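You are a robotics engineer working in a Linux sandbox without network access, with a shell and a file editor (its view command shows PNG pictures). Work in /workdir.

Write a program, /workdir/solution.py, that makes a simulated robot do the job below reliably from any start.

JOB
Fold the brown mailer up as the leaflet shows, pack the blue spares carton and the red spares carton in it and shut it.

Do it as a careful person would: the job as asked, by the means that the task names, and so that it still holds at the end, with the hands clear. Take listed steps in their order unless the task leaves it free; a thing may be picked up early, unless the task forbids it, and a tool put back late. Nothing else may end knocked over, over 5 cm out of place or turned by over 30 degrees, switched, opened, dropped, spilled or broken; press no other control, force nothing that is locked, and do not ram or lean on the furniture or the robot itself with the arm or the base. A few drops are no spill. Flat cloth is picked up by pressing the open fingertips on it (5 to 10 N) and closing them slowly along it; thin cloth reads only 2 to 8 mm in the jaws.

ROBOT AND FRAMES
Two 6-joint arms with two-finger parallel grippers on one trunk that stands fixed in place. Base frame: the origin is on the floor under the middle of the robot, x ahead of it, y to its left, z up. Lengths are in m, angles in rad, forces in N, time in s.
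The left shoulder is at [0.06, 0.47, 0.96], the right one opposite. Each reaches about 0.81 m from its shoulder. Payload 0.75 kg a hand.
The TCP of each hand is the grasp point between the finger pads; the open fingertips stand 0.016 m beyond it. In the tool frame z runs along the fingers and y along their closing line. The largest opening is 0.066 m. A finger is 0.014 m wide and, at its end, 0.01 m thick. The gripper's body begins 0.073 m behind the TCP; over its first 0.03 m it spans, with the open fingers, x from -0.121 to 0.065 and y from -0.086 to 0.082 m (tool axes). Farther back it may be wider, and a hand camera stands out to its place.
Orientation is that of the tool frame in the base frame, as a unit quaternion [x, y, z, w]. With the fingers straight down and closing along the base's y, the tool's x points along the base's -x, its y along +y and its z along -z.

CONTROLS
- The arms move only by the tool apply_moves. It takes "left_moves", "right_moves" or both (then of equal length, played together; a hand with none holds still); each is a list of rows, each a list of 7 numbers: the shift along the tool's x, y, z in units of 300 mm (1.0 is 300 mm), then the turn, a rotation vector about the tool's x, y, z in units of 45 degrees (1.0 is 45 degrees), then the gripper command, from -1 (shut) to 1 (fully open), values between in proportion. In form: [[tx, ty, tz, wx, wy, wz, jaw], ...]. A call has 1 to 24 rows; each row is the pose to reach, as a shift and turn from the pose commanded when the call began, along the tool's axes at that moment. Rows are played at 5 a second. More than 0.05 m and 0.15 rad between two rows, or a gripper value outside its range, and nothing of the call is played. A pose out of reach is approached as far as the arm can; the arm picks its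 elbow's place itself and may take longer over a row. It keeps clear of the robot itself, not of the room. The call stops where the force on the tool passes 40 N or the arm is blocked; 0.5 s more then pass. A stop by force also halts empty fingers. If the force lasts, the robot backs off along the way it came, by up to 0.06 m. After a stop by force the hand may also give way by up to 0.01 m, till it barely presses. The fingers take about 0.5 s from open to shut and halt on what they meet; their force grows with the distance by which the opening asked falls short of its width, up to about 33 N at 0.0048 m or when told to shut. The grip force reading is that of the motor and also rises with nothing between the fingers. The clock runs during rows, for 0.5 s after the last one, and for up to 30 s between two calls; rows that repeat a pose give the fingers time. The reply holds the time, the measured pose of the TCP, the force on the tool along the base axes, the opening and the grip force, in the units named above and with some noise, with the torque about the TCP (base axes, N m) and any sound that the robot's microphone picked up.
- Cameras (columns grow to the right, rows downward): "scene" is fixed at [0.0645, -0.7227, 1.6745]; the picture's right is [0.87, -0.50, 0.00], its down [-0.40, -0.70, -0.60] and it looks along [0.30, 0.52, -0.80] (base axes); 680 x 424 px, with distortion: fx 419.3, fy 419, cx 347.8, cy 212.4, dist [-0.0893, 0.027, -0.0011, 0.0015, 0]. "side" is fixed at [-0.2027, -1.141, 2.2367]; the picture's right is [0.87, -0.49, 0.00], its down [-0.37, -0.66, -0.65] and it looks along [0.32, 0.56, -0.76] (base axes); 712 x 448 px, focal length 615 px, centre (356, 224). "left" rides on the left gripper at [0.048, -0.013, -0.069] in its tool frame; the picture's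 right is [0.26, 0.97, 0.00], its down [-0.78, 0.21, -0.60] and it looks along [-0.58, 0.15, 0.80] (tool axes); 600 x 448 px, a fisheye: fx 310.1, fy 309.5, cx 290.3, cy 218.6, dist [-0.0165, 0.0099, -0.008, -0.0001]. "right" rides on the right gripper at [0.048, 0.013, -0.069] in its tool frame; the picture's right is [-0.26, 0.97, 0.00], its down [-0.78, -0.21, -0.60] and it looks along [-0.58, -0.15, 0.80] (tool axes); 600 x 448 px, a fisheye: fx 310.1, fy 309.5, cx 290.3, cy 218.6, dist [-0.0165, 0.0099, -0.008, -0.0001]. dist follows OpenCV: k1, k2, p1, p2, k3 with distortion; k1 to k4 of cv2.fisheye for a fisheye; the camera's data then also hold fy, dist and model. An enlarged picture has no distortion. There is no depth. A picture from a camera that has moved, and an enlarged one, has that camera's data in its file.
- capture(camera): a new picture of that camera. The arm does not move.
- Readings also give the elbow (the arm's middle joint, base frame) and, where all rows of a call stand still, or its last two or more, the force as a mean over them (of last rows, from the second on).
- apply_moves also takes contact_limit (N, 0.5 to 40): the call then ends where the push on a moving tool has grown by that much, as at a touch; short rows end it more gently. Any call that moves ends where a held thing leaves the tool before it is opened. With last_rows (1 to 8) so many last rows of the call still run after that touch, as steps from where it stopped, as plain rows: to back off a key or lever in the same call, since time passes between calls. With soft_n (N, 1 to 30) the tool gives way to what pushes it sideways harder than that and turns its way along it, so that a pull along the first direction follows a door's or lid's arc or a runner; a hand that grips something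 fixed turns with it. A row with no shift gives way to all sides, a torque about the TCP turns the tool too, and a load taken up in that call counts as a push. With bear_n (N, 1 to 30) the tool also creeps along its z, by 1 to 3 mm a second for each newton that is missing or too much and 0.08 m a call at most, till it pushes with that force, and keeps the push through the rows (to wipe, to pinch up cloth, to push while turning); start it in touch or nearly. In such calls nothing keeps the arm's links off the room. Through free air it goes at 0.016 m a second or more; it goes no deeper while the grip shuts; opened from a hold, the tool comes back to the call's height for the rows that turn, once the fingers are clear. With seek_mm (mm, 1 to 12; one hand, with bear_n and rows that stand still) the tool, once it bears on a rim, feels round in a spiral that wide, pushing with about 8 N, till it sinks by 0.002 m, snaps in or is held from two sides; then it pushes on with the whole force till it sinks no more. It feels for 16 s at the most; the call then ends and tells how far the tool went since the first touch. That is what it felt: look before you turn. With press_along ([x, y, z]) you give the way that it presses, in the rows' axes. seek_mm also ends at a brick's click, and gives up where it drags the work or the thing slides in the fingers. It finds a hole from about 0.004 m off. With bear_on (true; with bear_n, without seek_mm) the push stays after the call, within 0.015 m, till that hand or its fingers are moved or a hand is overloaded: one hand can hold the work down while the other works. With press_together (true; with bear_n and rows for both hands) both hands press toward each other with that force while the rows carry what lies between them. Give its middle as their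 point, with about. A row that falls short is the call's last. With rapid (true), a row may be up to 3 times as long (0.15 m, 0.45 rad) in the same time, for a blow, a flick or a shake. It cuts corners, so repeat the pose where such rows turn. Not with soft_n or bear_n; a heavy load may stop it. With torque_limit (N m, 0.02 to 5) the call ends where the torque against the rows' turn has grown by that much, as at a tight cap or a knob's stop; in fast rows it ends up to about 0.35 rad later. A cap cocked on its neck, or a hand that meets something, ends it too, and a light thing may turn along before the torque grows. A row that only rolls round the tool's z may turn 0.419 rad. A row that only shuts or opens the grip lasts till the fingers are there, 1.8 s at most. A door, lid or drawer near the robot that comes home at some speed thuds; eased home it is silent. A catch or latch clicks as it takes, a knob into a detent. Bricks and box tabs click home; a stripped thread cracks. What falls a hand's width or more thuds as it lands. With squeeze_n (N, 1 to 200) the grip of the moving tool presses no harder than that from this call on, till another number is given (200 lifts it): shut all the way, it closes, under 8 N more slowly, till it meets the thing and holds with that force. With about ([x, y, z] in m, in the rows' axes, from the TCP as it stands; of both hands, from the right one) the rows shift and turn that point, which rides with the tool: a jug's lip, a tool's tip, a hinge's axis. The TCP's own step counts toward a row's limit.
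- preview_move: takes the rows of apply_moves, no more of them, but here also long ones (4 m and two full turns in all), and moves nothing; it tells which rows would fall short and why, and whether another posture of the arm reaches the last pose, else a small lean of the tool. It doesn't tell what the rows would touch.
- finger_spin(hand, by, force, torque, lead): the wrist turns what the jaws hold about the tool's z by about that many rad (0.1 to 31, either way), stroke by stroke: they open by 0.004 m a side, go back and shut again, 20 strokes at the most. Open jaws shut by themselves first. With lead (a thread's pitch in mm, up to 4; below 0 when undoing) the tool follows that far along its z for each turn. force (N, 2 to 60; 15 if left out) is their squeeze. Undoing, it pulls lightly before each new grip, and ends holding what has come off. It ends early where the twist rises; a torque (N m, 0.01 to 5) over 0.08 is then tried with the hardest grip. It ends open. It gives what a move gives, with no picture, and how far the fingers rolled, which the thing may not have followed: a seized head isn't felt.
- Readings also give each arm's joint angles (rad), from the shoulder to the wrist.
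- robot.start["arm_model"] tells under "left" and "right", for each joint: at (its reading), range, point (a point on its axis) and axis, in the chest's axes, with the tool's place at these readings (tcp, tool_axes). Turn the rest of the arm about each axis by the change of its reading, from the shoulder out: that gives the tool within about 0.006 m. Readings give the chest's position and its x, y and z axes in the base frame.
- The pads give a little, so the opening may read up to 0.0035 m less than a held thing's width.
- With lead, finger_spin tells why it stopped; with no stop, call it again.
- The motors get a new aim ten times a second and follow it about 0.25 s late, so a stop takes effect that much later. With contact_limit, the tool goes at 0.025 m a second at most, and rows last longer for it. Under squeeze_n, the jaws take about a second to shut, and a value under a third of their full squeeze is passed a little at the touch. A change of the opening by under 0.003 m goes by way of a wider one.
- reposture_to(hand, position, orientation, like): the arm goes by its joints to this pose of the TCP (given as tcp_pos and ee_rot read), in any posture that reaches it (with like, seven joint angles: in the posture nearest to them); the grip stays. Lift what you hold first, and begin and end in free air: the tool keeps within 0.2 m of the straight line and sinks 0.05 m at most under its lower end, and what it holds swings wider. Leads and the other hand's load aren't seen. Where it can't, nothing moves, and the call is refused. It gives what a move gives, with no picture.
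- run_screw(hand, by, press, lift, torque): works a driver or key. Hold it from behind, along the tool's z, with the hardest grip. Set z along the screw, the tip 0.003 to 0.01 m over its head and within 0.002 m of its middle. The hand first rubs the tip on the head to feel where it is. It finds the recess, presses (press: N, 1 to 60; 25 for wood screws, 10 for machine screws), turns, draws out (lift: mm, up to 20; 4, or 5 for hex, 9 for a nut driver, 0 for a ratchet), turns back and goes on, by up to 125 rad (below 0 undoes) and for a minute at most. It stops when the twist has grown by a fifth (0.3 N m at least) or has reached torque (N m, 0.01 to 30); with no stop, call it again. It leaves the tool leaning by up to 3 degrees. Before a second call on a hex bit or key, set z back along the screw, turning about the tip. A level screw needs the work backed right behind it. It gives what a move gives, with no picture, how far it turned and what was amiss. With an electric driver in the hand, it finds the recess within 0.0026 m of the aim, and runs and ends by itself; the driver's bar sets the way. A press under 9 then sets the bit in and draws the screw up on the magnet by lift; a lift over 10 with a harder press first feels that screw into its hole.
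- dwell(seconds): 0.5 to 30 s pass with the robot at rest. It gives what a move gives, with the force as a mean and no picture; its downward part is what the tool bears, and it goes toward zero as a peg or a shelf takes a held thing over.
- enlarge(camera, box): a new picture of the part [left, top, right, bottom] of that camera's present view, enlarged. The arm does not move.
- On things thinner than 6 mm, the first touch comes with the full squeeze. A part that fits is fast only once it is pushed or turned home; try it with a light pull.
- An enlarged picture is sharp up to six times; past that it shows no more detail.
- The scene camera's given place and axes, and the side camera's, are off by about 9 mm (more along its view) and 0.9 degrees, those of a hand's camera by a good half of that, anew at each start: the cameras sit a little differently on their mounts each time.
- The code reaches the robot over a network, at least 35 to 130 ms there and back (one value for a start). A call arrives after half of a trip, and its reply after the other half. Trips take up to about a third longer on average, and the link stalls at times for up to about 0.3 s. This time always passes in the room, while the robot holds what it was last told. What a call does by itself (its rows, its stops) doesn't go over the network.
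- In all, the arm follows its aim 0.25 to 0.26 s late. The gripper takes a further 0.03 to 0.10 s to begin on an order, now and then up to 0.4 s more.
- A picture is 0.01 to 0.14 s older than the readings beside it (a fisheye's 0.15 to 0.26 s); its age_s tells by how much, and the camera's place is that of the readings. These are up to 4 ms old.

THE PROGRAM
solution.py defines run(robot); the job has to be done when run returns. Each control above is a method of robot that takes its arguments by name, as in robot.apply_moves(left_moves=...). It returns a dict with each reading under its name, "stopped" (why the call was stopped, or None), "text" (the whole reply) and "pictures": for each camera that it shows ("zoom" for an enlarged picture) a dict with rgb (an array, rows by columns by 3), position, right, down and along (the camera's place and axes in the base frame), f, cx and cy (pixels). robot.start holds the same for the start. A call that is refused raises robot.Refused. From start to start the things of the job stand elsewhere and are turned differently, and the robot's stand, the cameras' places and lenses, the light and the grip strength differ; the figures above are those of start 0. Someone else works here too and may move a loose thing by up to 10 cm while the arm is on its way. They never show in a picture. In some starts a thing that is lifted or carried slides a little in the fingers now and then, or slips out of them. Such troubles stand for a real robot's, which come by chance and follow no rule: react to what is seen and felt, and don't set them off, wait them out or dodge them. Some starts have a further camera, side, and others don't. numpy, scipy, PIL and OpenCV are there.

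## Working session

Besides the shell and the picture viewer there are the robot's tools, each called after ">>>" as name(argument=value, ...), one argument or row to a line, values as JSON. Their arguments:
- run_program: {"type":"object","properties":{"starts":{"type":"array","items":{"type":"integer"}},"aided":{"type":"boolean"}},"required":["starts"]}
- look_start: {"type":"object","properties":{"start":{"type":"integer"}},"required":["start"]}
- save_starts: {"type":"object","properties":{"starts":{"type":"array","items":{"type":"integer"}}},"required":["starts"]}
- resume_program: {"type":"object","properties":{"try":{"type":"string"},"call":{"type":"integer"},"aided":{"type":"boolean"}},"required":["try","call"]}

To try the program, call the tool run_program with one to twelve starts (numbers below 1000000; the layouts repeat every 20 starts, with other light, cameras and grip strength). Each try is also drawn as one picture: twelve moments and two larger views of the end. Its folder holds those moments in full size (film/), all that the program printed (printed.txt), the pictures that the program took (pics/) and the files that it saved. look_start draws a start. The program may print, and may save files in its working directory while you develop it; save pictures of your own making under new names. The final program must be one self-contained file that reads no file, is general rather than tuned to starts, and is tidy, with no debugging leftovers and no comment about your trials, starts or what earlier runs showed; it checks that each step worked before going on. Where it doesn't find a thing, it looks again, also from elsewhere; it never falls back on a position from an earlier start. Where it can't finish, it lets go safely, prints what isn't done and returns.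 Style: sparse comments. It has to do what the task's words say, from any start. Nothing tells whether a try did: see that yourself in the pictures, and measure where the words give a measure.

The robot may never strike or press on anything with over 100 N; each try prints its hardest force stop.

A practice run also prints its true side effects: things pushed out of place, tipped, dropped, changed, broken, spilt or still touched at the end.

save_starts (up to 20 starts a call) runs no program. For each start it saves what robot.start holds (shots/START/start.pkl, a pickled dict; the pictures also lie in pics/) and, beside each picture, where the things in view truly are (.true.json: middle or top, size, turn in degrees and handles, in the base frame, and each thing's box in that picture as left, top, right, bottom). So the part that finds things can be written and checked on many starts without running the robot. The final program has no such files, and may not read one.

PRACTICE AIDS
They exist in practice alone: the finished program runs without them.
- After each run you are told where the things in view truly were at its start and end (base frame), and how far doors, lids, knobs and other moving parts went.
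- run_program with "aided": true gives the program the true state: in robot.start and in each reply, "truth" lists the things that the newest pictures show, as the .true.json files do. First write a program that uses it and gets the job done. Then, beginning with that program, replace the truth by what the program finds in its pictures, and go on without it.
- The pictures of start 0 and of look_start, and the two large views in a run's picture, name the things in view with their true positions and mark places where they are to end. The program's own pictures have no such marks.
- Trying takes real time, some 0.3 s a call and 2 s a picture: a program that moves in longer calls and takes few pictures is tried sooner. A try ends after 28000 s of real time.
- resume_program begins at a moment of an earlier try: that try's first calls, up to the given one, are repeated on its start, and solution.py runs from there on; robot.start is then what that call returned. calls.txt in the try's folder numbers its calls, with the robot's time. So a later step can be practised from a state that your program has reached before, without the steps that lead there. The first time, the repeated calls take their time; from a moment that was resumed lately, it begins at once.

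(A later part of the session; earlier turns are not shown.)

>>> run_program(
  starts=[300,301,302,303,304,306,309,310,311,313,314,337],
)

```text
start 300: the program ran to its end; ended at 910 s after 416 calls; force stops 0; side effects: none; picture: runs/069_start300/film.png
truly, at the start (base frame, m): brown mailer middle [0.394, 0.149, 0.741], turned -70.0 degrees; blue spares carton middle [0.54, -0.163, 0.748], turned 89.0 degrees; brown mailer inside top [0.397, 0.15, 0.743], turned -70.0 degrees; red spares carton middle [0.564, -0.001, 0.748], turned 158.0 degrees; brown mailer left outer wall middle [0.352, 0.264, 0.741], turned to -0.0 degrees (shut 90.0, open 0.0); brown mailer left back ear middle [0.43, 0.282, 0.741], turned to 0.0 degrees (shut 90.0, open 0.0); brown mailer back wall middle [0.469, 0.176, 0.741], turned to -0.0 degrees (shut 90.0, open 0.0); brown mailer left wall top middle [0.341, 0.295, 0.741], turned to -0.0 degrees (shut 90.0, open 0.0); brown mailer left front ear middle [0.281, 0.228, 0.741], turned to -0.0 degrees (shut 90.0, open 0.0); brown mailer left inner wall middle [0.33, 0.324, 0.741], turned to -0.0 degrees (shut 90.0, open 0.0); brown mailer right front ear middle [0.357, 0.016, 0.741], turned to -0.0 degrees (shut 90.0, open 0.0); brown mailer front wall middle [0.318, 0.122, 0.741], turned to 0.0 degrees (shut 90.0, open 0.0); brown mailer left lid wing middle [0.509, 0.3, 0.741], turned to 0.0 degrees (shut 90.0, open 0.0); brown mailer right inner wall middle [0.457, -0.026, 0.741], turned to -0.0 degrees (shut 90.0, open 0.0); brown mailer lid middle [0.544, 0.203, 0.741], turned to -0.0 degrees (shut 90.0, open 0.0); brown mailer right wall top middle [0.446, 0.003, 0.741], turned to -0.0 degrees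 (shut 90.0, open 0.0)
truly, at the end (base frame, m): brown mailer middle [0.366, 0.067, 0.741], turned -88.0 degrees; blue spares carton middle [0.355, 0.101, 0.751], turned 2.0 degrees; brown mailer inside top [0.37, 0.068, 0.743], turned -88.0 degrees; red spares carton middle [0.358, 0.033, 0.751], turned -177.0 degrees; brown mailer left wall top middle [0.362, 0.158, 0.8], turned to 82.5 degrees (shut 90.0, open 0.0); brown mailer right wall top middle [0.369, -0.023, 0.8], turned to 82.8 degrees (shut 90.0, open 0.0); brown mailer left outer wall middle [0.362, 0.161, 0.771], turned to 89.6 degrees (shut 90.0, open 0.0); brown mailer left front ear middle [0.329, 0.156, 0.772], turned to 89.4 degrees (shut 90.0, open 0.0); brown mailer left inner wall middle [0.362, 0.154, 0.772], turned to 96.7 degrees (shut 90.0, open 0.0); brown mailer right outer wall middle [0.369, -0.026, 0.771], turned to 89.6 degrees (shut 90.0, open 0.0); brown mailer left lid wing middle [0.363, 0.146, 0.776], turned to 99.9 degrees (shut 90.0, open 0.0); brown mailer right front ear middle [0.337, -0.024, 0.772], turned to 89.4 degrees (shut 90.0, open 0.0); brown mailer right inner wall middle [0.369, -0.019, 0.772], turned to 96.5 degrees (shut 90.0, open 0.0); brown mailer left back ear middle [0.39, 0.159, 0.769], turned to 89.5 degrees (shut 90.0, open 0.0); brown mailer right lid wing middle [0.37, -0.01, 0.777], turned to 103.3 degrees (shut 90.0, open 0.0); brown mailer right back ear middle [0.398, -0.021, 0.769], turned to 89.5 degrees (shut 90.0, open 0.0)
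truly, parts that move: brown mailer left outer wall turns from 90 (shut) to 0 (open) degrees: -0 at the start, -0.4 to 90.7 on the way, 89.6 at the end; brown mailer left back ear turns from 90 (shut) to 0 (open) degrees: 0 at the start, -21.3 to 164.6 on the way, 89.5 at the end; brown mailer back wall turns from 90 (shut) to 0 (open) degrees: -0 at the start, -0 to 145.6 on the way, 91.3 at the end; brown mailer left wall top turns from 90 (shut) to 0 (open) degrees: -0 at the start, -0.4 to 91.7 on the way, 82.5 at the end; brown mailer left front ear turns from 90 (shut) to 0 (open) degrees: -0 at the start, -27.9 to 167.5 on the way, 89.4 at the end; brown mailer left inner wall turns from 90 (shut) to 0 (open) degrees: -0 at the start, -0 to 101.5 on the way, 96.7 at the end; brown mailer right front ear turns from 90 (shut) to 0 (open) degrees: -0 at the start, -27.9 to 172 on the way, 89.4 at the end; brown mailer front wall turns from 90 (shut) to 0 (open) degrees: 0 at the start, 0 to 146.7 on the way, 82.9 at the end

start 301: the program ran to its end; ended at 895 s after 397 calls; force stops 0; side effects: none; picture: runs/069_start301/film.png
truly, at the start (base frame, m): brown mailer middle [0.385, 0.196, 0.741], turned -85.0 degrees; blue spares carton middle [0.545, -0.174, 0.748], turned -113.0 degrees; brown mailer inside top [0.389, 0.196, 0.743], turned -85.0 degrees; red spares carton middle [0.545, -0.029, 0.748], turned 107.0 degrees; brown mailer front wall middle [0.305, 0.188, 0.741], turned to 0.0 degrees (shut 90.0, open 0.0); brown mailer left front ear middle [0.296, 0.3, 0.741], turned to -0.0 degrees (shut 90.0, open 0.0); brown mailer left outer wall middle [0.373, 0.318, 0.741], turned to -0.0 degrees (shut 90.0, open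 0.0); brown mailer right inner wall middle [0.403, 0.01, 0.741], turned to -0.0 degrees (shut 90.0, open 0.0); brown mailer back wall middle [0.465, 0.203, 0.741], turned to -0.0 degrees (shut 90.0, open 0.0); brown mailer left wall top middle [0.37, 0.35, 0.741], turned to -0.0 degrees (shut 90.0, open 0.0); brown mailer left back ear middle [0.453, 0.315, 0.741], turned to 0.0 degrees (shut 90.0, open 0.0); brown mailer right wall top middle [0.4, 0.042, 0.741], turned to -0.0 degrees (shut 90.0, open 0.0); brown mailer right front ear middle [0.317, 0.076, 0.741], turned to -0.0 degrees (shut 90.0, open 0.0); brown mailer right outer wall middle [0.397, 0.074, 0.741], turned to -0.0 degrees (shut 90.0, open 0.0); brown mailer left inner wall middle [0.367, 0.381, 0.741], turned to -0.0 degrees (shut 90.0, open 0.0); brown mailer right back ear middle [0.474, 0.091, 0.741], turned to 0.0 degrees (shut 90.0, open 0.0)
truly, at the end (base frame, m): brown mailer middle [0.369, 0.073, 0.741], turned -88.0 degrees; blue spares carton middle [0.359, 0.105, 0.751], turned -178.0 degrees; brown mailer inside top [0.373, 0.073, 0.743], turned -88.0 degrees; red spares carton middle [0.361, 0.04, 0.751], turned 1.0 degrees; brown mailer right wall top middle [0.372, -0.017, 0.8], turned to 81.8 degrees (shut 90.0, open 0.0); brown mailer left wall top middle [0.365, 0.163, 0.8], turned to 83.4 degrees (shut 90.0, open 0.0); brown mailer right outer wall middle [0.372, -0.02, 0.771], turned to 89.6 degrees (shut 90.0, open 0.0); brown mailer left outer wall middle [0.365, 0.167, 0.771], turned to 89.5 degrees (shut 90.0, open 0.0); brown mailer left front ear middle [0.333, 0.162, 0.772], turned to 89.5 degrees (shut 90.0, open 0.0); brown mailer right inner wall middle [0.372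, -0.013, 0.772], turned to 97.5 degrees (shut 90.0, open 0.0); brown mailer right front ear middle [0.339, -0.018, 0.772], turned to 89.4 degrees (shut 90.0, open 0.0); brown mailer left inner wall middle [0.365, 0.159, 0.772], turned to 95.9 degrees (shut 90.0, open 0.0); brown mailer left lid wing middle [0.367, 0.151, 0.776], turned to 100.0 degrees (shut 90.0, open 0.0); brown mailer right lid wing middle [0.372, -0.004, 0.777], turned to 103.3 degrees (shut 90.0, open 0.0); brown mailer right back ear middle [0.4, -0.016, 0.769], turned to 89.5 degrees (shut 90.0, open 0.0); brown mailer left back ear middle [0.394, 0.164, 0.769], turned to 89.5 degrees (shut 90.0, open 0.0)
truly, parts that move: brown mailer front wall turns from 90 (shut) to 0 (open) degrees: 0 at the start, 0 to 147 on the way, 82.7 at the end; brown mailer left front ear turns from 90 (shut) to 0 (open) degrees: -0 at the start, -28 to 168.3 on the way, 89.5 at the end; brown mailer left outer wall turns from 90 (shut) to 0 (open) degrees: -0 at the start, -0.9 to 90.7 on the way, 89.5 at the end; brown mailer right inner wall turns from 90 (shut) to 0 (open) degrees: -0 at the start, -0 to 101.2 on the way, 97.5 at the end; brown mailer back wall turns from 90 (shut) to 0 (open) degrees: -0 at the start, -0 to 145.6 on the way, 91.3 at the end; brown mailer left wall top turns from 90 (shut) to 0 (open) degrees: -0 at the start, -0.4 to 84.4 on the way, 83.4 at the end; brown mailer left back ear turns from 90 (shut) to 0 (open) degrees: 0 at the start, -21.2 to 164.3 on the way, 89.5 at the end; brown mailer right wall top turns from 90 (shut) to 0 (open) degrees: -0 at the start, -0.5 to 90.6 on the way, 81.8 at the end

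start 302: the program ran to its end; ended at 1001 s after 459 calls; force stops 1, the hardest at 40 N; side effects: none; picture: runs/069_start302/film.png
truly, at the start (base frame, m): brown mailer middle [0.348, 0.133, 0.741], turned -55.0 degrees; blue spares carton middle [0.419, -0.15, 0.748], turned 30.0 degrees; brown mailer inside top [0.351, 0.135, 0.743], turned -55.0 degrees; red spares carton middle [0.581, -0.14, 0.748], turned 97.0 degrees; wing jig middle [0.539, -0.67, 0.763], turned -90.0 degrees; brown mailer left outer wall middle [0.278, 0.234, 0.741], turned to -0.0 degrees (shut 90.0, open 0.0); brown mailer left front ear middle [0.219, 0.18, 0.741], turned to -0.0 degrees (shut 90.0, open 0.0); brown mailer front wall middle [0.282, 0.087, 0.741], turned to 0.0 degrees (shut 90.0, open 0.0); brown mailer left wall top middle [0.26, 0.26, 0.741], turned to -0.0 degrees (shut 90.0, open 0.0); brown mailer left back ear middle [0.349, 0.27, 0.741], turned to 0.0 degrees (shut 90.0, open 0.0); brown mailer back wall middle [0.414, 0.179, 0.741], turned to -0.0 degrees (shut 90.0, open 0.0); brown mailer left inner wall middle [0.242, 0.286, 0.741], turned to -0.0 degrees (shut 90.0, open 0.0); brown mailer left lid wing middle [0.421, 0.309, 0.741], turned to 0.0 degrees (shut 90.0, open 0.0); brown mailer lid middle [0.479, 0.224, 0.741], turned to -0.0 degrees (shut 90.0, open 0.0); brown mailer right outer wall middle [0.418, 0.032, 0.741], turned to -0.0 degrees (shut 90.0, open 0.0); brown mailer right front ear middle [0.347, -0.004, 0.741], turned to -0.0 degrees (shut 90.0, open 0.0)
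truly, at the end (base frame, m): brown mailer middle [0.374, 0.065, 0.741], turned -88.0 degrees; blue spares carton middle [0.361, 0.094, 0.751], turned 3.0 degrees; brown mailer inside top [0.378, 0.065, 0.743], turned -88.0 degrees; red spares carton middle [0.366, 0.029, 0.751], turned -179.0 degrees; brown mailer left wall top middle [0.372, 0.155, 0.8], turned to 79.6 degrees (shut 90.0, open 0.0); brown mailer right wall top middle [0.377, -0.025, 0.8], turned to 82.3 degrees (shut 90.0, open 0.0); brown mailer left outer wall middle [0.372, 0.158, 0.771], turned to 89.6 degrees (shut 90.0, open 0.0); brown mailer left front ear middle [0.34, 0.154, 0.771], turned to 89.5 degrees (shut 90.0, open 0.0); brown mailer left inner wall middle [0.372, 0.151, 0.773], turned to 99.6 degrees (shut 90.0, open 0.0); brown mailer right outer wall middle [0.377, -0.029, 0.771], turned to 89.6 degrees (shut 90.0, open 0.0); brown mailer left lid wing middle [0.373, 0.143, 0.776], turned to 100.1 degrees (shut 90.0, open 0.0); brown mailer right front ear middle [0.344, -0.026, 0.771], turned to 89.4 degrees (shut 90.0, open 0.0); brown mailer right inner wall middle [0.376, -0.022, 0.772], turned to 97.0 degrees (shut 90.0, open 0.0); brown mailer right lid wing middle [0.377, -0.012, 0.777], turned to 103.3 degrees (shut 90.0, open 0.0); brown mailer left back ear middle [0.4, 0.156, 0.769], turned to 89.5 degrees (shut 90.0, open 0.0); brown mailer right back ear middle [0.405, -0.025, 0.769], turned to 89.5 degrees (shut 90.0, open 0.0)
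truly, parts that move: brown mailer left outer wall turns from 90 (shut) to 0 (open) degrees: -0 at the start, -0 to 90.6 on the way, 89.6 at the end; brown mailer left front ear turns from 90 (shut) to 0 (open) degrees: -0 at the start, -33.2 to 165.5 on the way, 89.5 at the end; brown mailer front wall turns from 90 (shut) to 0 (open) degrees: 0 at the start, 0 to 148.2 on the way, 83.5 at the end; brown mailer left wall top turns from 90 (shut) to 0 (open) degrees: -0 at the start, -1.4 to 87 on the way, 79.6 at the end; brown mailer left back ear turns from 90 (shut) to 0 (open) degrees: 0 at the start, -18.9 to 164 on the way, 89.5 at the end; brown mailer back wall turns from 90 (shut) to 0 (open) degrees: -0 at the start, -0 to 144.7 on the way, 91.3 at the end; brown mailer left inner wall turns from 90 (shut) to 0 (open) degrees: -0 at the start, -1.1 to 108.4 on the way, 99.6 at the end; brown mailer left lid wing turns from 90 (shut) to 0 (open) degrees: 0 at the start, 0 to 172 on the way, 100.1 at the end

start 303: the program ran to its end; ended at 1008 s after 463 calls; force stops 1, the hardest at 40 N; side effects: none; picture: runs/069_start303/film.png
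truly, at the start (base frame, m): brown mailer middle [0.448, 0.164, 0.741], turned -71.0 degrees; blue spares carton middle [0.406, -0.142, 0.748], turned -35.0 degrees; brown mailer inside top [0.452, 0.165, 0.743], turned -71.0 degrees; red spares carton middle [0.627, -0.076, 0.748], turned 154.0 degrees; brown mailer left back ear middle [0.485, 0.296, 0.741], turned to 0.0 degrees (shut 90.0, open 0.0); brown mailer left outer wall middle [0.407, 0.28, 0.741], turned to -0.0 degrees (shut 90.0, open 0.0); brown mailer left wall top middle [0.397, 0.31, 0.741], turned to -0.0 degrees (shut 90.0, open 0.0); brown mailer left inner wall middle [0.386, 0.34, 0.741], turned to -0.0 degrees (shut 90.0, open 0.0); brown mailer left lid wing middle [0.565, 0.314, 0.741], turned to 0.0 degrees (shut 90.0, open 0.0); brown mailer back wall middle [0.524, 0.191, 0.741], turned to -0.0 degrees (shut 90.0, open 0.0); brown mailer left front ear middle [0.336, 0.244, 0.741], turned to -0.0 degrees (shut 90.0, open 0.0); folded orange t-shirt middle [0.385, 0.495, 0.771], turned -89.0 degrees; brown mailer lid middle [0.598, 0.217, 0.741], turned to -0.0 degrees (shut 90.0, open 0.0); brown mailer right front ear middle [0.41, 0.032, 0.741], turned to -0.0 degrees (shut 90.0, open 0.0); brown mailer right inner wall middle [0.509, -0.012, 0.741], turned to -0.0 degrees (shut 90.0, open 0.0); folded orange t-shirt middle [0.393, 0.499, 0.75], turned -91.0 degrees
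truly, at the end (base frame, m): brown mailer middle [0.375, 0.052, 0.741], turned -91.0 degrees; blue spares carton middle [0.366, 0.085, 0.751], turned -1.0 degrees; brown mailer inside top [0.379, 0.052, 0.743], turned -91.0 degrees; red spares carton middle [0.366, 0.019, 0.751], turned 180.0 degrees; brown mailer right wall top middle [0.374, -0.038, 0.8], turned to 80.1 degrees (shut 90.0, open 0.0); brown mailer left wall top middle [0.376, 0.142, 0.8], turned to 84.0 degrees (shut 90.0, open 0.0); brown mailer right outer wall middle [0.374, -0.041, 0.771], turned to 89.6 degrees (shut 90.0, open 0.0); brown mailer right inner wall middle [0.374, -0.034, 0.772], turned to 99.1 degrees (shut 90.0, open 0.0); brown mailer right front ear middle [0.341, -0.038, 0.772], turned to 89.5 degrees (shut 90.0, open 0.0); brown mailer right lid wing middle [0.375, -0.025, 0.777], turned to 103.3 degrees (shut 90.0, open 0.0); brown mailer right back ear middle [0.402, -0.038, 0.769], turned to 89.5 degrees (shut 90.0, open 0.0); brown mailer left outer wall middle [0.376, 0.146, 0.771], turned to 89.5 degrees (shut 90.0, open 0.0); brown mailer left front ear middle [0.343, 0.143, 0.772], turned to 89.4 degrees (shut 90.0, open 0.0); brown mailer left inner wall middle [0.376, 0.139, 0.772], turned to 95.2 degrees (shut 90.0, open 0.0); brown mailer left lid wing middle [0.377, 0.13, 0.776], turned to 100.4 degrees (shut 90.0, open 0.0); brown mailer left back ear middle [0.404, 0.142, 0.769], turned to 89.5 degrees (shut 90.0, open 0.0)
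truly, parts that move: brown mailer left back ear turns from 90 (shut) to 0 (open) degrees: 0 at the start, -18 to 164.7 on the way, 89.5 at the end; brown mailer left outer wall turns from 90 (shut) to 0 (open) degrees: -0 at the start, -0.1 to 90.6 on the way, 89.5 at the end; brown mailer left wall top turns from 90 (shut) to 0 (open) degrees: -0 at the start, -1.2 to 85.2 on the way, 84 at the end; brown mailer left inner wall turns from 90 (shut) to 0 (open) degrees: -0 at the start, -0.8 to 105 on the way, 95.2 at the end; brown mailer left lid wing turns from 90 (shut) to 0 (open) degrees: 0 at the start, 0 to 172 on the way, 100.4 at the end; brown mailer back wall turns from 90 (shut) to 0 (open) degrees: -0 at the start, -0 to 144.3 on the way, 91.3 at the end; brown mailer left front ear turns from 90 (shut) to 0 (open) degrees: -0 at the start, -28.2 to 163.5 on the way, 89.4 at the end; brown mailer lid turns from 90 (shut) to 0 (open) degrees: -0 at the start, -0.5 to 91.4 on the way, 91.3 at the end

start 304: the program ran to its end; ended at 978 s after 435 calls; force stops 0; side effects: none; picture: runs/069_start304/film.png
truly, at the start (base frame, m): brown mailer middle [0.318, 0.091, 0.741], turned -91.0 degrees; blue spares carton middle [0.46, -0.129, 0.748], turned 98.0 degrees; brown mailer inside top [0.322, 0.09, 0.743], turned -91.0 degrees; red spares carton middle [0.529, -0.168, 0.748], turned -59.0 degrees; brown mailer right inner wall middle [0.313, -0.096, 0.741], turned to -0.0 degrees (shut 90.0, open 0.0); brown mailer right wall top middle [0.314, -0.064, 0.741], turned to -0.0 degrees (shut 90.0, open 0.0); brown mailer right outer wall middle [0.315, -0.032, 0.741], turned to -0.0 degrees (shut 90.0, open 0.0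); brown mailer right back ear middle [0.394, -0.024, 0.741], turned to 0.0 degrees (shut 90.0, open 0.0); brown mailer right front ear middle [0.236, -0.02, 0.741], turned to -0.0 degrees (shut 90.0, open 0.0); brown mailer left outer wall middle [0.32, 0.213, 0.741], turned to -0.0 degrees (shut 90.0, open 0.0); brown mailer left wall top middle [0.321, 0.245, 0.741], turned to -0.0 degrees (shut 90.0, open 0.0); brown mailer left front ear middle [0.241, 0.205, 0.741], turned to -0.0 degrees (shut 90.0, open 0.0); brown mailer right lid wing middle [0.475, -0.016, 0.741], turned to 0.0 degrees (shut 90.0, open 0.0); brown mailer left back ear middle [0.399, 0.201, 0.741], turned to 0.0 degrees (shut 90.0, open 0.0); brown mailer front wall middle [0.237, 0.092, 0.741], turned to -0.0 degrees (shut 90.0, open 0.0); brown mailer left inner wall middle [0.322, 0.277, 0.741], turned to -0.0 degrees (shut 90.0, open 0.0)
truly, at the end (base frame, m): brown mailer middle [0.367, 0.066, 0.741], turned -89.0 degrees; blue spares carton middle [0.358, 0.033, 0.751], turned 1.0 degrees; brown mailer inside top [0.371, 0.066, 0.743], turned -89.0 degrees; red spares carton middle [0.357, 0.1, 0.751], turned -179.0 degrees; brown mailer left wall top middle [0.366, 0.156, 0.8], turned to 84.8 degrees (shut 90.0, open 0.0); brown mailer right wall top middle [0.368, -0.024, 0.8], turned to 84.6 degrees (shut 90.0, open 0.0); brown mailer left outer wall middle [0.366, 0.159, 0.771], turned to 89.5 degrees (shut 90.0, open 0.0); brown mailer left front ear middle [0.335, 0.155, 0.771], turned to 89.4 degrees (shut 90.0, open 0.0); brown mailer left inner wall middle [0.366, 0.152, 0.772], turned to 94.5 degrees (shut 90.0, open 0.0); brown mailer right outer wall middle [0.368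, -0.028, 0.771], turned to 89.5 degrees (shut 90.0, open 0.0); brown mailer left lid wing middle [0.367, 0.144, 0.776], turned to 99.7 degrees (shut 90.0, open 0.0); brown mailer right inner wall middle [0.368, -0.021, 0.772], turned to 94.6 degrees (shut 90.0, open 0.0); brown mailer right front ear middle [0.337, -0.025, 0.771], turned to 89.4 degrees (shut 90.0, open 0.0); brown mailer left back ear middle [0.394, 0.156, 0.769], turned to 89.5 degrees (shut 90.0, open 0.0); brown mailer right lid wing middle [0.369, -0.011, 0.777], turned to 103.3 degrees (shut 90.0, open 0.0); brown mailer right back ear middle [0.397, -0.024, 0.769], turned to 89.5 degrees (shut 90.0, open 0.0)
truly, parts that move: brown mailer right inner wall turns from 90 (shut) to 0 (open) degrees: -0 at the start, -1.5 to 103.7 on the way, 94.6 at the end; brown mailer right wall top turns from 90 (shut) to 0 (open) degrees: -0 at the start, -0.5 to 92.3 on the way, 84.6 at the end; brown mailer right outer wall turns from 90 (shut) to 0 (open) degrees: -0 at the start, -0.2 to 90.8 on the way, 89.5 at the end; brown mailer right back ear turns from 90 (shut) to 0 (open) degrees: 0 at the start, -26.7 to 168.1 on the way, 89.5 at the end; brown mailer right front ear turns from 90 (shut) to 0 (open) degrees: -0 at the start, -32.8 to 172 on the way, 89.4 at the end; brown mailer left outer wall turns from 90 (shut) to 0 (open) degrees: -0 at the start, -2 to 90.6 on the way, 89.5 at the end; brown mailer left wall top turns from 90 (shut) to 0 (open) degrees: -0 at the start, -0.4 to 94 on the way, 84.8 at the end; brown mailer left front ear turns from 90 (shut) to 0 (open) degrees: -0 at the start, -32.8 to 166.9 on the way, 89.4 at the end

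start 306: the program ran to its end; ended at 1023 s after 454 calls; force stops 0; side effects: none; picture: runs/069_start306/film.png
truly, at the start (base frame, m): brown mailer middle [0.434, 0.153, 0.741], turned 55.0 degrees; blue spares carton middle [0.379, -0.137, 0.748], turned 68.0 degrees; brown mailer inside top [0.43, 0.156, 0.743], turned 55.0 degrees; red spares carton middle [0.558, -0.118, 0.748], turned -135.0 degrees; brown mailer back wall middle [0.367, 0.199, 0.741], turned to -0.0 degrees (shut 90.0, open 0.0); brown mailer lid middle [0.303, 0.244, 0.741], turned to -0.0 degrees (shut 90.0, open 0.0); brown mailer right back ear middle [0.433, 0.291, 0.741], turned to 0.0 degrees (shut 90.0, open 0.0); brown mailer right lid wing middle [0.361, 0.329, 0.741], turned to 0.0 degrees (shut 90.0, open 0.0); brown mailer left back ear middle [0.305, 0.106, 0.741], turned to 0.0 degrees (shut 90.0, open 0.0); brown mailer left lid wing middle [0.244, 0.16, 0.741], turned to 0.0 degrees (shut 90.0, open 0.0); brown mailer tuck flap middle [0.241, 0.287, 0.741], turned to -0.0 degrees (shut 90.0, open 0.0); brown mailer right outer wall middle [0.504, 0.254, 0.741], turned to -0.0 degrees (shut 90.0, open 0.0); brown mailer left outer wall middle [0.364, 0.053, 0.741], turned to -0.0 degrees (shut 90.0, open 0.0); brown mailer right wall top middle [0.522, 0.28, 0.741], turned to -0.0 degrees (shut 90.0, open 0.0); brown mailer front wall middle [0.5, 0.108, 0.741], turned to 0.0 degrees (shut 90.0, open 0.0); brown mailer left inner wall middle [0.327, 0.0, 0.741], turned to -0.0 degrees (shut 90.0, open 0.0)
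truly, at the end (base frame, m): brown mailer middle [0.376, 0.071, 0.741], turned -87.0 degrees; blue spares carton middle [0.365, 0.102, 0.751], turned 4.0 degrees; brown mailer inside top [0.38, 0.071, 0.743], turned -87.0 degrees; red spares carton middle [0.367, 0.035, 0.751], turned -176.0 degrees; brown mailer left wall top middle [0.371, 0.161, 0.8], turned to 81.0 degrees (shut 90.0, open 0.0); brown mailer right wall top middle [0.381, -0.019, 0.8], turned to 83.8 degrees (shut 90.0, open 0.0); brown mailer left outer wall middle [0.371, 0.164, 0.771], turned to 89.6 degrees (shut 90.0, open 0.0); brown mailer left front ear middle [0.339, 0.159, 0.772], turned to 89.4 degrees (shut 90.0, open 0.0); brown mailer right outer wall middle [0.381, -0.023, 0.771], turned to 89.5 degrees (shut 90.0, open 0.0); brown mailer left inner wall middle [0.371, 0.157, 0.772], turned to 98.2 degrees (shut 90.0, open 0.0); brown mailer right front ear middle [0.349, -0.021, 0.772], turned to 89.4 degrees (shut 90.0, open 0.0); brown mailer left lid wing middle [0.373, 0.149, 0.776], turned to 99.9 degrees (shut 90.0, open 0.0); brown mailer right inner wall middle [0.381, -0.016, 0.772], turned to 95.5 degrees (shut 90.0, open 0.0); brown mailer right lid wing middle [0.381, -0.006, 0.777], turned to 103.3 degrees (shut 90.0, open 0.0); brown mailer left back ear middle [0.399, 0.162, 0.769], turned to 89.5 degrees (shut 90.0, open 0.0); brown mailer right back ear middle [0.409, -0.018, 0.769], turned to 89.5 degrees (shut 90.0, open 0.0)
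truly, parts that move: brown mailer back wall turns from 90 (shut) to 0 (open) degrees: -0 at the start, -0 to 145.6 on the way, 91.3 at the end; brown mailer lid turns from 90 (shut) to 0 (open) degrees: -0 at the start, -1.7 to 91.4 on the way, 91.3 at the end; brown mailer right back ear turns from 90 (shut) to 0 (open) degrees: 0 at the start, -21.3 to 164 on the way, 89.5 at the end; brown mailer right lid wing turns from 90 (shut) to 0 (open) degrees: 0 at the start, 0 to 172 on the way, 103.3 at the end; brown mailer left back ear turns from 90 (shut) to 0 (open) degrees: 0 at the start, -21.3 to 167.4 on the way, 89.5 at the end; brown mailer left lid wing turns from 90 (shut) to 0 (open) degrees: 0 at the start, 0 to 172 on the way, 99.9 at the end; brown mailer tuck flap turns from 90 (shut) to 0 (open) degrees: -0 at the start, -0 to 114.5 on the way, 88 at the end; brown mailer right outer wall turns from 90 (shut) to 0 (open) degrees: -0 at the start, -0.9 to 90.8 on the way, 89.5 at the end

start 309: the program ran to its end; ended at 909 s after 403 calls; force stops 0; side effects: none; picture: runs/069_start309/film.png
truly, at the start (base frame, m): brown mailer middle [0.367, 0.092, 0.741], turned -108.0 degrees; blue spares carton middle [0.489, -0.146, 0.748], turned 97.0 degrees; brown mailer inside top [0.371, 0.09, 0.743], turned -108.0 degrees; red spares carton middle [0.575, -0.145, 0.748], turned 19.0 degrees; brown mailer front wall middle [0.291, 0.117, 0.741], turned to 0.0 degrees (shut 90.0, open 0.0); brown mailer left front ear middle [0.327, 0.223, 0.741], turned to -0.0 degrees (shut 90.0, open 0.0); wing jig middle [0.539, -0.67, 0.763], turned -90.0 degrees; brown mailer left outer wall middle [0.406, 0.208, 0.741], turned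 to -0.0 degrees (shut 90.0, open 0.0); brown mailer back wall middle [0.444, 0.066, 0.741], turned to -0.0 degrees (shut 90.0, open 0.0); brown mailer right front ear middle [0.257, 0.01, 0.741], turned to -0.0 degrees (shut 90.0, open 0.0); brown mailer right outer wall middle [0.329, -0.025, 0.741], turned to -0.0 degrees (shut 90.0, open 0.0); brown mailer left wall top middle [0.416, 0.239, 0.741], turned to -0.0 degrees (shut 90.0, open 0.0); brown mailer left back ear middle [0.478, 0.174, 0.741], turned to 0.0 degrees (shut 90.0, open 0.0); brown mailer right wall top middle [0.319, -0.055, 0.741], turned to -0.0 degrees (shut 90.0, open 0.0); brown mailer left inner wall middle [0.426, 0.269, 0.741], turned to -0.0 degrees (shut 90.0, open 0.0); brown mailer right back ear middle [0.407, -0.04, 0.741], turned to 0.0 degrees (shut 90.0, open 0.0)
truly, at the end (base frame, m): brown mailer middle [0.367, 0.072, 0.741], turned -90.0 degrees; blue spares carton middle [0.357, 0.103, 0.751], turned 0.0 degrees; brown mailer inside top [0.371, 0.072, 0.743], turned -90.0 degrees; red spares carton middle [0.357, 0.036, 0.751], turned 0.0 degrees; brown mailer right wall top middle [0.367, -0.018, 0.8], turned to 80.1 degrees (shut 90.0, open 0.0); brown mailer left wall top middle [0.367, 0.163, 0.8], turned to 81.7 degrees (shut 90.0, open 0.0); brown mailer right outer wall middle [0.367, -0.021, 0.771], turned to 89.6 degrees (shut 90.0, open 0.0); brown mailer left outer wall middle [0.367, 0.166, 0.771], turned to 89.6 degrees (shut 90.0, open 0.0); brown mailer right inner wall middle [0.367, -0.014, 0.772], turned to 99.1 degrees (shut 90.0, open 0.0); brown mailer right front ear middle [0.335, -0.018, 0.772], turned to 89.4 degrees (shut 90.0, open 0.0);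 brown mailer left front ear middle [0.334, 0.162, 0.772], turned to 89.5 degrees (shut 90.0, open 0.0); brown mailer left inner wall middle [0.367, 0.159, 0.772], turned to 97.5 degrees (shut 90.0, open 0.0); brown mailer right lid wing middle [0.368, -0.005, 0.777], turned to 103.3 degrees (shut 90.0, open 0.0); brown mailer left lid wing middle [0.368, 0.151, 0.776], turned to 99.9 degrees (shut 90.0, open 0.0); brown mailer right back ear middle [0.396, -0.018, 0.769], turned to 89.5 degrees (shut 90.0, open 0.0); brown mailer left back ear middle [0.395, 0.162, 0.769], turned to 89.5 degrees (shut 90.0, open 0.0)
truly, parts that move: brown mailer front wall turns from 90 (shut) to 0 (open) degrees: 0 at the start, 0 to 147.6 on the way, 82.6 at the end; brown mailer left front ear turns from 90 (shut) to 0 (open) degrees: -0 at the start, -30.6 to 169.7 on the way, 89.5 at the end; brown mailer left outer wall turns from 90 (shut) to 0 (open) degrees: -0 at the start, -0 to 90.7 on the way, 89.6 at the end; brown mailer back wall turns from 90 (shut) to 0 (open) degrees: -0 at the start, -0 to 143.9 on the way, 91.3 at the end; brown mailer right front ear turns from 90 (shut) to 0 (open) degrees: -0 at the start, -30.6 to 168.6 on the way, 89.4 at the end; brown mailer right outer wall turns from 90 (shut) to 0 (open) degrees: -0 at the start, -0.9 to 90.7 on the way, 89.6 at the end; brown mailer left wall top turns from 90 (shut) to 0 (open) degrees: -0 at the start, -0.4 to 87.2 on the way, 81.7 at the end; brown mailer left back ear turns from 90 (shut) to 0 (open) degrees: 0 at the start, -16.8 to 163.4 on the way, 89.5 at the end

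start 310: the program ran to its end; ended at 970 s after 426 calls; force stops 0; side effects: none; picture: runs/069_start310/film.png
truly, at the start (base frame, m): brown mailer middle [0.32, -0.004, 0.741], turned -104.0 degrees; blue spares carton middle [0.668, -0.16, 0.748], turned 6.0 degrees; brown mailer inside top [0.324, -0.005, 0.743], turned -104.0 degrees; red spares carton middle [0.494, -0.201, 0.748], turned 149.0 degrees; brown mailer left outer wall middle [0.349, 0.115, 0.741], turned to -0.0 degrees (shut 90.0, open 0.0); brown mailer left back ear middle [0.424, 0.086, 0.741], turned to 0.0 degrees (shut 90.0, open 0.0); brown mailer left wall top middle [0.357, 0.146, 0.741], turned to -0.0 degrees (shut 90.0, open 0.0); brown mailer left front ear middle [0.27, 0.124, 0.741], turned to -0.0 degrees (shut 90.0, open 0.0); brown mailer back wall middle [0.398, -0.023, 0.741], turned to -0.0 degrees (shut 90.0, open 0.0); brown mailer left inner wall middle [0.365, 0.177, 0.741], turned to -0.0 degrees (shut 90.0, open 0.0); brown mailer front wall middle [0.242, 0.016, 0.741], turned to 0.0 degrees (shut 90.0, open 0.0); brown mailer left lid wing middle [0.5, 0.057, 0.741], turned to 0.0 degrees (shut 90.0, open 0.0); brown mailer lid middle [0.474, -0.043, 0.741], turned to -0.0 degrees (shut 90.0, open 0.0); fifth rib middle [0.459, -0.373, 0.762], turned 0.0 degrees; brown mailer right inner wall middle [0.275, -0.185, 0.741], turned to -0.0 degrees (shut 90.0, open 0.0); brown mailer right outer wall middle [0.29, -0.123, 0.741], turned to -0.0 degrees (shut 90.0, open 0.0)
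truly, at the end (base frame, m): brown mailer middle [0.372, 0.068, 0.741], turned -88.0 degrees; blue spares carton middle [0.363, 0.101, 0.751], turned 3.0 degrees; brown mailer inside top [0.376, 0.068, 0.743], turned -88.0 degrees; red spares carton middle [0.365, 0.036, 0.751], turned -178.0 degrees; brown mailer left wall top middle [0.37, 0.158, 0.8], turned to 79.7 degrees (shut 90.0, open 0.0); brown mailer right wall top middle [0.375, -0.022, 0.8], turned to 83.5 degrees (shut 90.0, open 0.0); brown mailer left outer wall middle [0.37, 0.162, 0.771], turned to 89.6 degrees (shut 90.0, open 0.0); brown mailer left front ear middle [0.337, 0.157, 0.772], turned to 89.4 degrees (shut 90.0, open 0.0); brown mailer left inner wall middle [0.37, 0.154, 0.773], turned to 99.5 degrees (shut 90.0, open 0.0); brown mailer right outer wall middle [0.375, -0.025, 0.771], turned to 89.5 degrees (shut 90.0, open 0.0); brown mailer left lid wing middle [0.371, 0.146, 0.776], turned to 100.2 degrees (shut 90.0, open 0.0); brown mailer right front ear middle [0.342, -0.023, 0.772], turned to 89.5 degrees (shut 90.0, open 0.0); brown mailer right inner wall middle [0.374, -0.018, 0.772], turned to 95.7 degrees (shut 90.0, open 0.0); brown mailer right lid wing middle [0.375, -0.009, 0.777], turned to 103.3 degrees (shut 90.0, open 0.0); brown mailer left back ear middle [0.398, 0.159, 0.769], turned to 89.5 degrees (shut 90.0, open 0.0); brown mailer right back ear middle [0.403, -0.021, 0.769], turned to 89.5 degrees (shut 90.0, open 0.0)
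truly, parts that move: brown mailer left outer wall turns from 90 (shut) to 0 (open) degrees: -0 at the start, -0 to 90.7 on the way, 89.6 at the end; brown mailer left back ear turns from 90 (shut) to 0 (open) degrees: 0 at the start, -19.5 to 163.6 on the way, 89.5 at the end; brown mailer left wall top turns from 90 (shut) to 0 (open) degrees: -0 at the start, -0.4 to 90.7 on the way, 79.7 at the end; brown mailer left front ear turns from 90 (shut) to 0 (open) degrees: -0 at the start, -27.9 to 169 on the way, 89.4 at the end; brown mailer back wall turns from 90 (shut) to 0 (open) degrees: -0 at the start, -0 to 144.9 on the way, 91.3 at the end; brown mailer left inner wall turns from 90 (shut) to 0 (open) degrees: -0 at the start, -1.4 to 108.9 on the way, 99.5 at the end; brown mailer front wall turns from 90 (shut) to 0 (open) degrees: 0 at the start, 0 to 146.8 on the way, 82.8 at the end; brown mailer left lid wing turns from 90 (shut) to 0 (open) degrees: 0 at the start, 0 to 172 on the way, 100.2 at the end

start 311: the program ran to its end; ended at 968 s after 442 calls; force stops 0; side effects: none; picture: runs/069_start311/film.png
truly, at the start (base frame, m): brown mailer middle [0.382, 0.07, 0.741], turned -108.0 degrees; blue spares carton middle [0.423, -0.163, 0.748], turned -91.0 degrees; brown mailer inside top [0.385, 0.069, 0.743], turned -108.0 degrees; red spares carton middle [0.667, -0.187, 0.748], turned 58.0 degrees; brown mailer front wall middle [0.306, 0.095, 0.741], turned to 0.0 degrees (shut 90.0, open 0.0); brown mailer right inner wall middle [0.323, -0.107, 0.741], turned to -0.0 degrees (shut 90.0, open 0.0); brown mailer left front ear middle [0.342, 0.201, 0.741], turned to -0.0 degrees (shut 90.0, open 0.0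); brown mailer left outer wall middle [0.42, 0.186, 0.741], turned to -0.0 degrees (shut 90.0, open 0.0); brown mailer right wall top middle [0.333, -0.077, 0.741], turned to -0.0 degrees (shut 90.0, open 0.0); fifth rib middle [0.459, -0.373, 0.762], turned 0.0 degrees; brown mailer left wall top middle [0.43, 0.217, 0.741], turned to -0.0 degrees (shut 90.0, open 0.0); brown mailer right front ear middle [0.271, -0.012, 0.741], turned to -0.0 degrees (shut 90.0, open 0.0); third rib middle [0.491, -0.369, 0.762], turned 0.0 degrees; brown mailer back wall middle [0.458, 0.045, 0.741], turned to -0.0 degrees (shut 90.0, open 0.0); brown mailer right back ear middle [0.422, -0.062, 0.741], turned to 0.0 degrees (shut 90.0, open 0.0); brown mailer right outer wall middle [0.343, -0.046, 0.741], turned to -0.0 degrees (shut 90.0, open 0.0)
truly, at the end (base frame, m): brown mailer middle [0.376, 0.058, 0.741], turned -91.0 degrees; blue spares carton middle [0.365, 0.093, 0.751], turned -1.0 degrees; brown mailer inside top [0.38, 0.058, 0.743], turned -91.0 degrees; red spares carton middle [0.364, 0.025, 0.751], turned 0.0 degrees; brown mailer right wall top middle [0.375, -0.032, 0.8], turned to 78.8 degrees (shut 90.0, open 0.0); brown mailer left wall top middle [0.377, 0.148, 0.8], turned to 80.3 degrees (shut 90.0, open 0.0); brown mailer right outer wall middle [0.374, -0.036, 0.771], turned to 89.6 degrees (shut 90.0, open 0.0); brown mailer right inner wall middle [0.375, -0.028, 0.773], turned to 100.4 degrees (shut 90.0, open 0.0); brown mailer right front ear middle [0.342, -0.032, 0.772], turned to 89.5 degrees (shut 90.0, open 0.0); brown mailer right lid wing middle [0.376, -0.019, 0.777], turned to 103.3 degrees (shut 90.0, open 0.0); brown mailer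 right back ear middle [0.403, -0.033, 0.769], turned to 89.5 degrees (shut 90.0, open 0.0); brown mailer left outer wall middle [0.377, 0.151, 0.771], turned to 89.6 degrees (shut 90.0, open 0.0); brown mailer left front ear middle [0.344, 0.148, 0.772], turned to 89.5 degrees (shut 90.0, open 0.0); brown mailer left inner wall middle [0.377, 0.144, 0.772], turned to 98.9 degrees (shut 90.0, open 0.0); brown mailer left lid wing middle [0.378, 0.136, 0.776], turned to 100.3 degrees (shut 90.0, open 0.0); brown mailer left back ear middle [0.405, 0.148, 0.769], turned to 89.5 degrees (shut 90.0, open 0.0)
truly, parts that move: brown mailer front wall turns from 90 (shut) to 0 (open) degrees: 0 at the start, 0 to 147.2 on the way, 82.4 at the end; brown mailer right inner wall turns from 90 (shut) to 0 (open) degrees: -0 at the start, -1.4 to 108.9 on the way, 100.4 at the end; brown mailer left front ear turns from 90 (shut) to 0 (open) degrees: -0 at the start, -28.6 to 167.6 on the way, 89.5 at the end; brown mailer left outer wall turns from 90 (shut) to 0 (open) degrees: -0 at the start, -0 to 90.6 on the way, 89.6 at the end; brown mailer right wall top turns from 90 (shut) to 0 (open) degrees: -0 at the start, -0.5 to 85.6 on the way, 78.8 at the end; brown mailer left wall top turns from 90 (shut) to 0 (open) degrees: -0 at the start, -0.4 to 82.8 on the way, 80.3 at the end; brown mailer right front ear turns from 90 (shut) to 0 (open) degrees: -0 at the start, -28.6 to 170.6 on the way, 89.5 at the end; brown mailer back wall turns from 90 (shut) to 0 (open) degrees: -0 at the start, -0 to 143.5 on the way, 91.3 at the end

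start 313: the program ran to its end; ended at 1016 s after 451 calls; force stops 1, the hardest at 40 N; side effects: none; picture: runs/069_start313/film.png
truly, at the start (base frame, m): brown mailer middle [0.317, 0.032, 0.741], turned -78.0 degrees; blue spares carton middle [0.61, -0.041, 0.748], turned 20.0 degrees; brown mailer inside top [0.32, 0.033, 0.743], turned -78.0 degrees; red spares carton middle [0.58, -0.141, 0.748], turned -134.0 degrees; brown mailer right inner wall middle [0.355, -0.15, 0.741], turned to -0.0 degrees (shut 90.0, open 0.0); brown mailer right wall top middle [0.349, -0.12, 0.741], turned to -0.0 degrees (shut 90.0, open 0.0); brown mailer right outer wall middle [0.342, -0.088, 0.741], turned to -0.0 degrees (shut 90.0, open 0.0); brown mailer right back ear middle [0.417, -0.062, 0.741], turned to 0.0 degrees (shut 90.0, open 0.0); brown mailer right front ear middle [0.263, -0.095, 0.741], turned to -0.0 degrees (shut 90.0, open 0.0); brown mailer left outer wall middle [0.291, 0.152, 0.741], turned to -0.0 degrees (shut 90.0, open 0.0); brown mailer left back ear middle [0.37, 0.158, 0.741], turned to 0.0 degrees (shut 90.0, open 0.0); brown mailer left wall top middle [0.284, 0.183, 0.741], turned to -0.0 degrees (shut 90.0, open 0.0); brown mailer left inner wall middle [0.278, 0.214, 0.741], turned to -0.0 degrees (shut 90.0, open 0.0); fifth rib middle [0.459, -0.373, 0.762], turned 0.0 degrees; brown mailer left front ear middle [0.216, 0.125, 0.741], turned to -0.0 degrees (shut 90.0, open 0.0); third rib middle [0.491, -0.369, 0.762], turned 0.0 degrees
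truly, at the end (base frame, m): brown mailer middle [0.374, 0.075, 0.741], turned -88.0 degrees; blue spares carton middle [0.364, 0.043, 0.751], turned 1.0 degrees; brown mailer inside top [0.378, 0.075, 0.743], turned -88.0 degrees; red spares carton middle [0.362, 0.108, 0.751], turned -178.0 degrees; brown mailer left wall top middle [0.371, 0.165, 0.8], turned to 81.4 degrees (shut 90.0, open 0.0); brown mailer right wall top middle [0.377, -0.015, 0.8], turned to 81.1 degrees (shut 90.0, open 0.0); brown mailer left outer wall middle [0.371, 0.169, 0.771], turned to 89.6 degrees (shut 90.0, open 0.0); brown mailer left front ear middle [0.339, 0.164, 0.772], turned to 89.4 degrees (shut 90.0, open 0.0); brown mailer left inner wall middle [0.371, 0.162, 0.772], turned to 97.8 degrees (shut 90.0, open 0.0); brown mailer right outer wall middle [0.377, -0.018, 0.771], turned to 89.6 degrees (shut 90.0, open 0.0); brown mailer left lid wing middle [0.373, 0.153, 0.776], turned to 100.2 degrees (shut 90.0, open 0.0); brown mailer right front ear middle [0.344, -0.016, 0.772], turned to 89.4 degrees (shut 90.0, open 0.0); brown mailer right inner wall middle [0.377, -0.011, 0.772], turned to 98.1 degrees (shut 90.0, open 0.0); brown mailer left back ear middle [0.4, 0.166, 0.769], turned to 89.5 degrees (shut 90.0, open 0.0); brown mailer right lid wing middle [0.377, -0.002, 0.777], turned to 103.3 degrees (shut 90.0, open 0.0); brown mailer right back ear middle [0.405, -0.014, 0.769], turned to 89.5 degrees (shut 90.0, open 0.0)
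truly, parts that move: brown mailer right inner wall turns from 90 (shut) to 0 (open) degrees: -0 at the start, -0 to 101.4 on the way, 98.1 at the end; brown mailer right wall top turns from 90 (shut) to 0 (open) degrees: -0 at the start, -0.4 to 89.1 on the way, 81.1 at the end; brown mailer right outer wall turns from 90 (shut) to 0 (open) degrees: -0 at the start, -0.9 to 90.7 on the way, 89.6 at the end; brown mailer right back ear turns from 90 (shut) to 0 (open) degrees: 0 at the start, -18.8 to 161.5 on the way, 89.5 at the end; brown mailer right front ear turns from 90 (shut) to 0 (open) degrees: -0 at the start, -30.9 to 170.4 on the way, 89.4 at the end; brown mailer left outer wall turns from 90 (shut) to 0 (open) degrees: -0 at the start, -0 to 91.1 on the way, 89.6 at the end; brown mailer left back ear turns from 90 (shut) to 0 (open) degrees: 0 at the start, -18.8 to 166.6 on the way, 89.5 at the end; brown mailer left wall top turns from 90 (shut) to 0 (open) degrees: -0 at the start, -0.9 to 82.1 on the way, 81.4 at the end

start 314: the program ran to its end; ended at 312 s after 182 calls; force stops 0; side effects: none; picture: runs/069_start314/film.png
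truly, at the start (base frame, m): brown mailer middle [0.394, 0.075, 0.741], turned 57.0 degrees; blue spares carton middle [0.564, -0.021, 0.748], turned 117.0 degrees; brown mailer inside top [0.39, 0.077, 0.743], turned 57.0 degrees; red spares carton middle [0.545, -0.152, 0.748], turned 12.0 degrees; brown mailer right back ear middle [0.389, 0.212, 0.741], turned to 0.0 degrees (shut 90.0, open 0.0); brown mailer back wall middle [0.326, 0.119, 0.741], turned to -0.0 degrees (shut 90.0, open 0.0); brown mailer right lid wing middle [0.316, 0.248, 0.741], turned to 0.0 degrees (shut 90.0, open 0.0); brown mailer right outer wall middle [0.461, 0.177, 0.741], turned to -0.0 degrees (shut 90.0, open 0.0); brown mailer right wall top middle [0.478, 0.205, 0.741], turned to -0.0 degrees (shut 90.0, open 0.0); brown mailer lid middle [0.26, 0.162, 0.741], turned to -0.0 degrees (shut 90.0, open 0.0); brown mailer right inner wall middle [0.495, 0.231, 0.741], turned to -0.0 degrees (shut 90.0, open 0.0); brown mailer right front ear middle [0.521, 0.126, 0.741], turned to -0.0 degrees (shut 90.0, open 0.0); brown mailer tuck flap middle [0.197, 0.203, 0.741], turned to -0.0 degrees (shut 90.0, open 0.0); brown mailer front wall middle [0.461, 0.031, 0.741], turned to 0.0 degrees (shut 90.0, open 0.0); brown mailer left front ear middle [0.399, -0.063, 0.741], turned to -0.0 degrees (shut 90.0, open 0.0); brown mailer left inner wall middle [0.292, -0.081, 0.741], turned to 0.0 degrees (shut 90.0, open 0.0)
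truly, at the end (base frame, m): brown mailer middle [0.394, 0.075, 0.741], turned 57.0 degrees; blue spares carton middle [0.595, -0.091, 0.748], turned 117.0 degrees; brown mailer inside top [0.39, 0.077, 0.743], turned 57.0 degrees; red spares carton middle [0.545, -0.152, 0.748], turned 12.0 degrees; brown mailer right lid wing middle [0.316, 0.248, 0.741], turned to 0.0 degrees (shut 90.0, open 0.0); brown mailer left front ear middle [0.399, -0.063, 0.741], turned to -0.0 degrees (shut 90.0, open 0.0); brown mailer right back ear middle [0.389, 0.212, 0.741], turned to 0.0 degrees (shut 90.0, open 0.0); brown mailer lid middle [0.26, 0.162, 0.741], turned to -0.0 degrees (shut 90.0, open 0.0); brown mailer tuck flap middle [0.197, 0.203, 0.741], turned to -0.0 degrees (shut 90.0, open 0.0); brown mailer back wall middle [0.326, 0.119, 0.741], turned to -0.0 degrees (shut 90.0, open 0.0); brown mailer left wall top middle [0.309, -0.055, 0.741], turned to -0.0 degrees (shut 90.0, open 0.0); brown mailer left outer wall middle [0.327, -0.028, 0.741], turned to -0.0 degrees (shut 90.0, open 0.0); brown mailer left inner wall middle [0.292, -0.081, 0.741], turned to 0.0 degrees (shut 90.0, open 0.0); brown mailer front wall middle [0.461, 0.031, 0.741], turned to 0.0 degrees (shut 90.0, open 0.0); brown mailer right outer wall middle [0.461, 0.177, 0.741], turned to -0.0 degrees (shut 90.0, open 0.0); brown mailer right wall top middle [0.478, 0.205, 0.741], turned to -0.0 degrees (shut 90.0, open 0.0)
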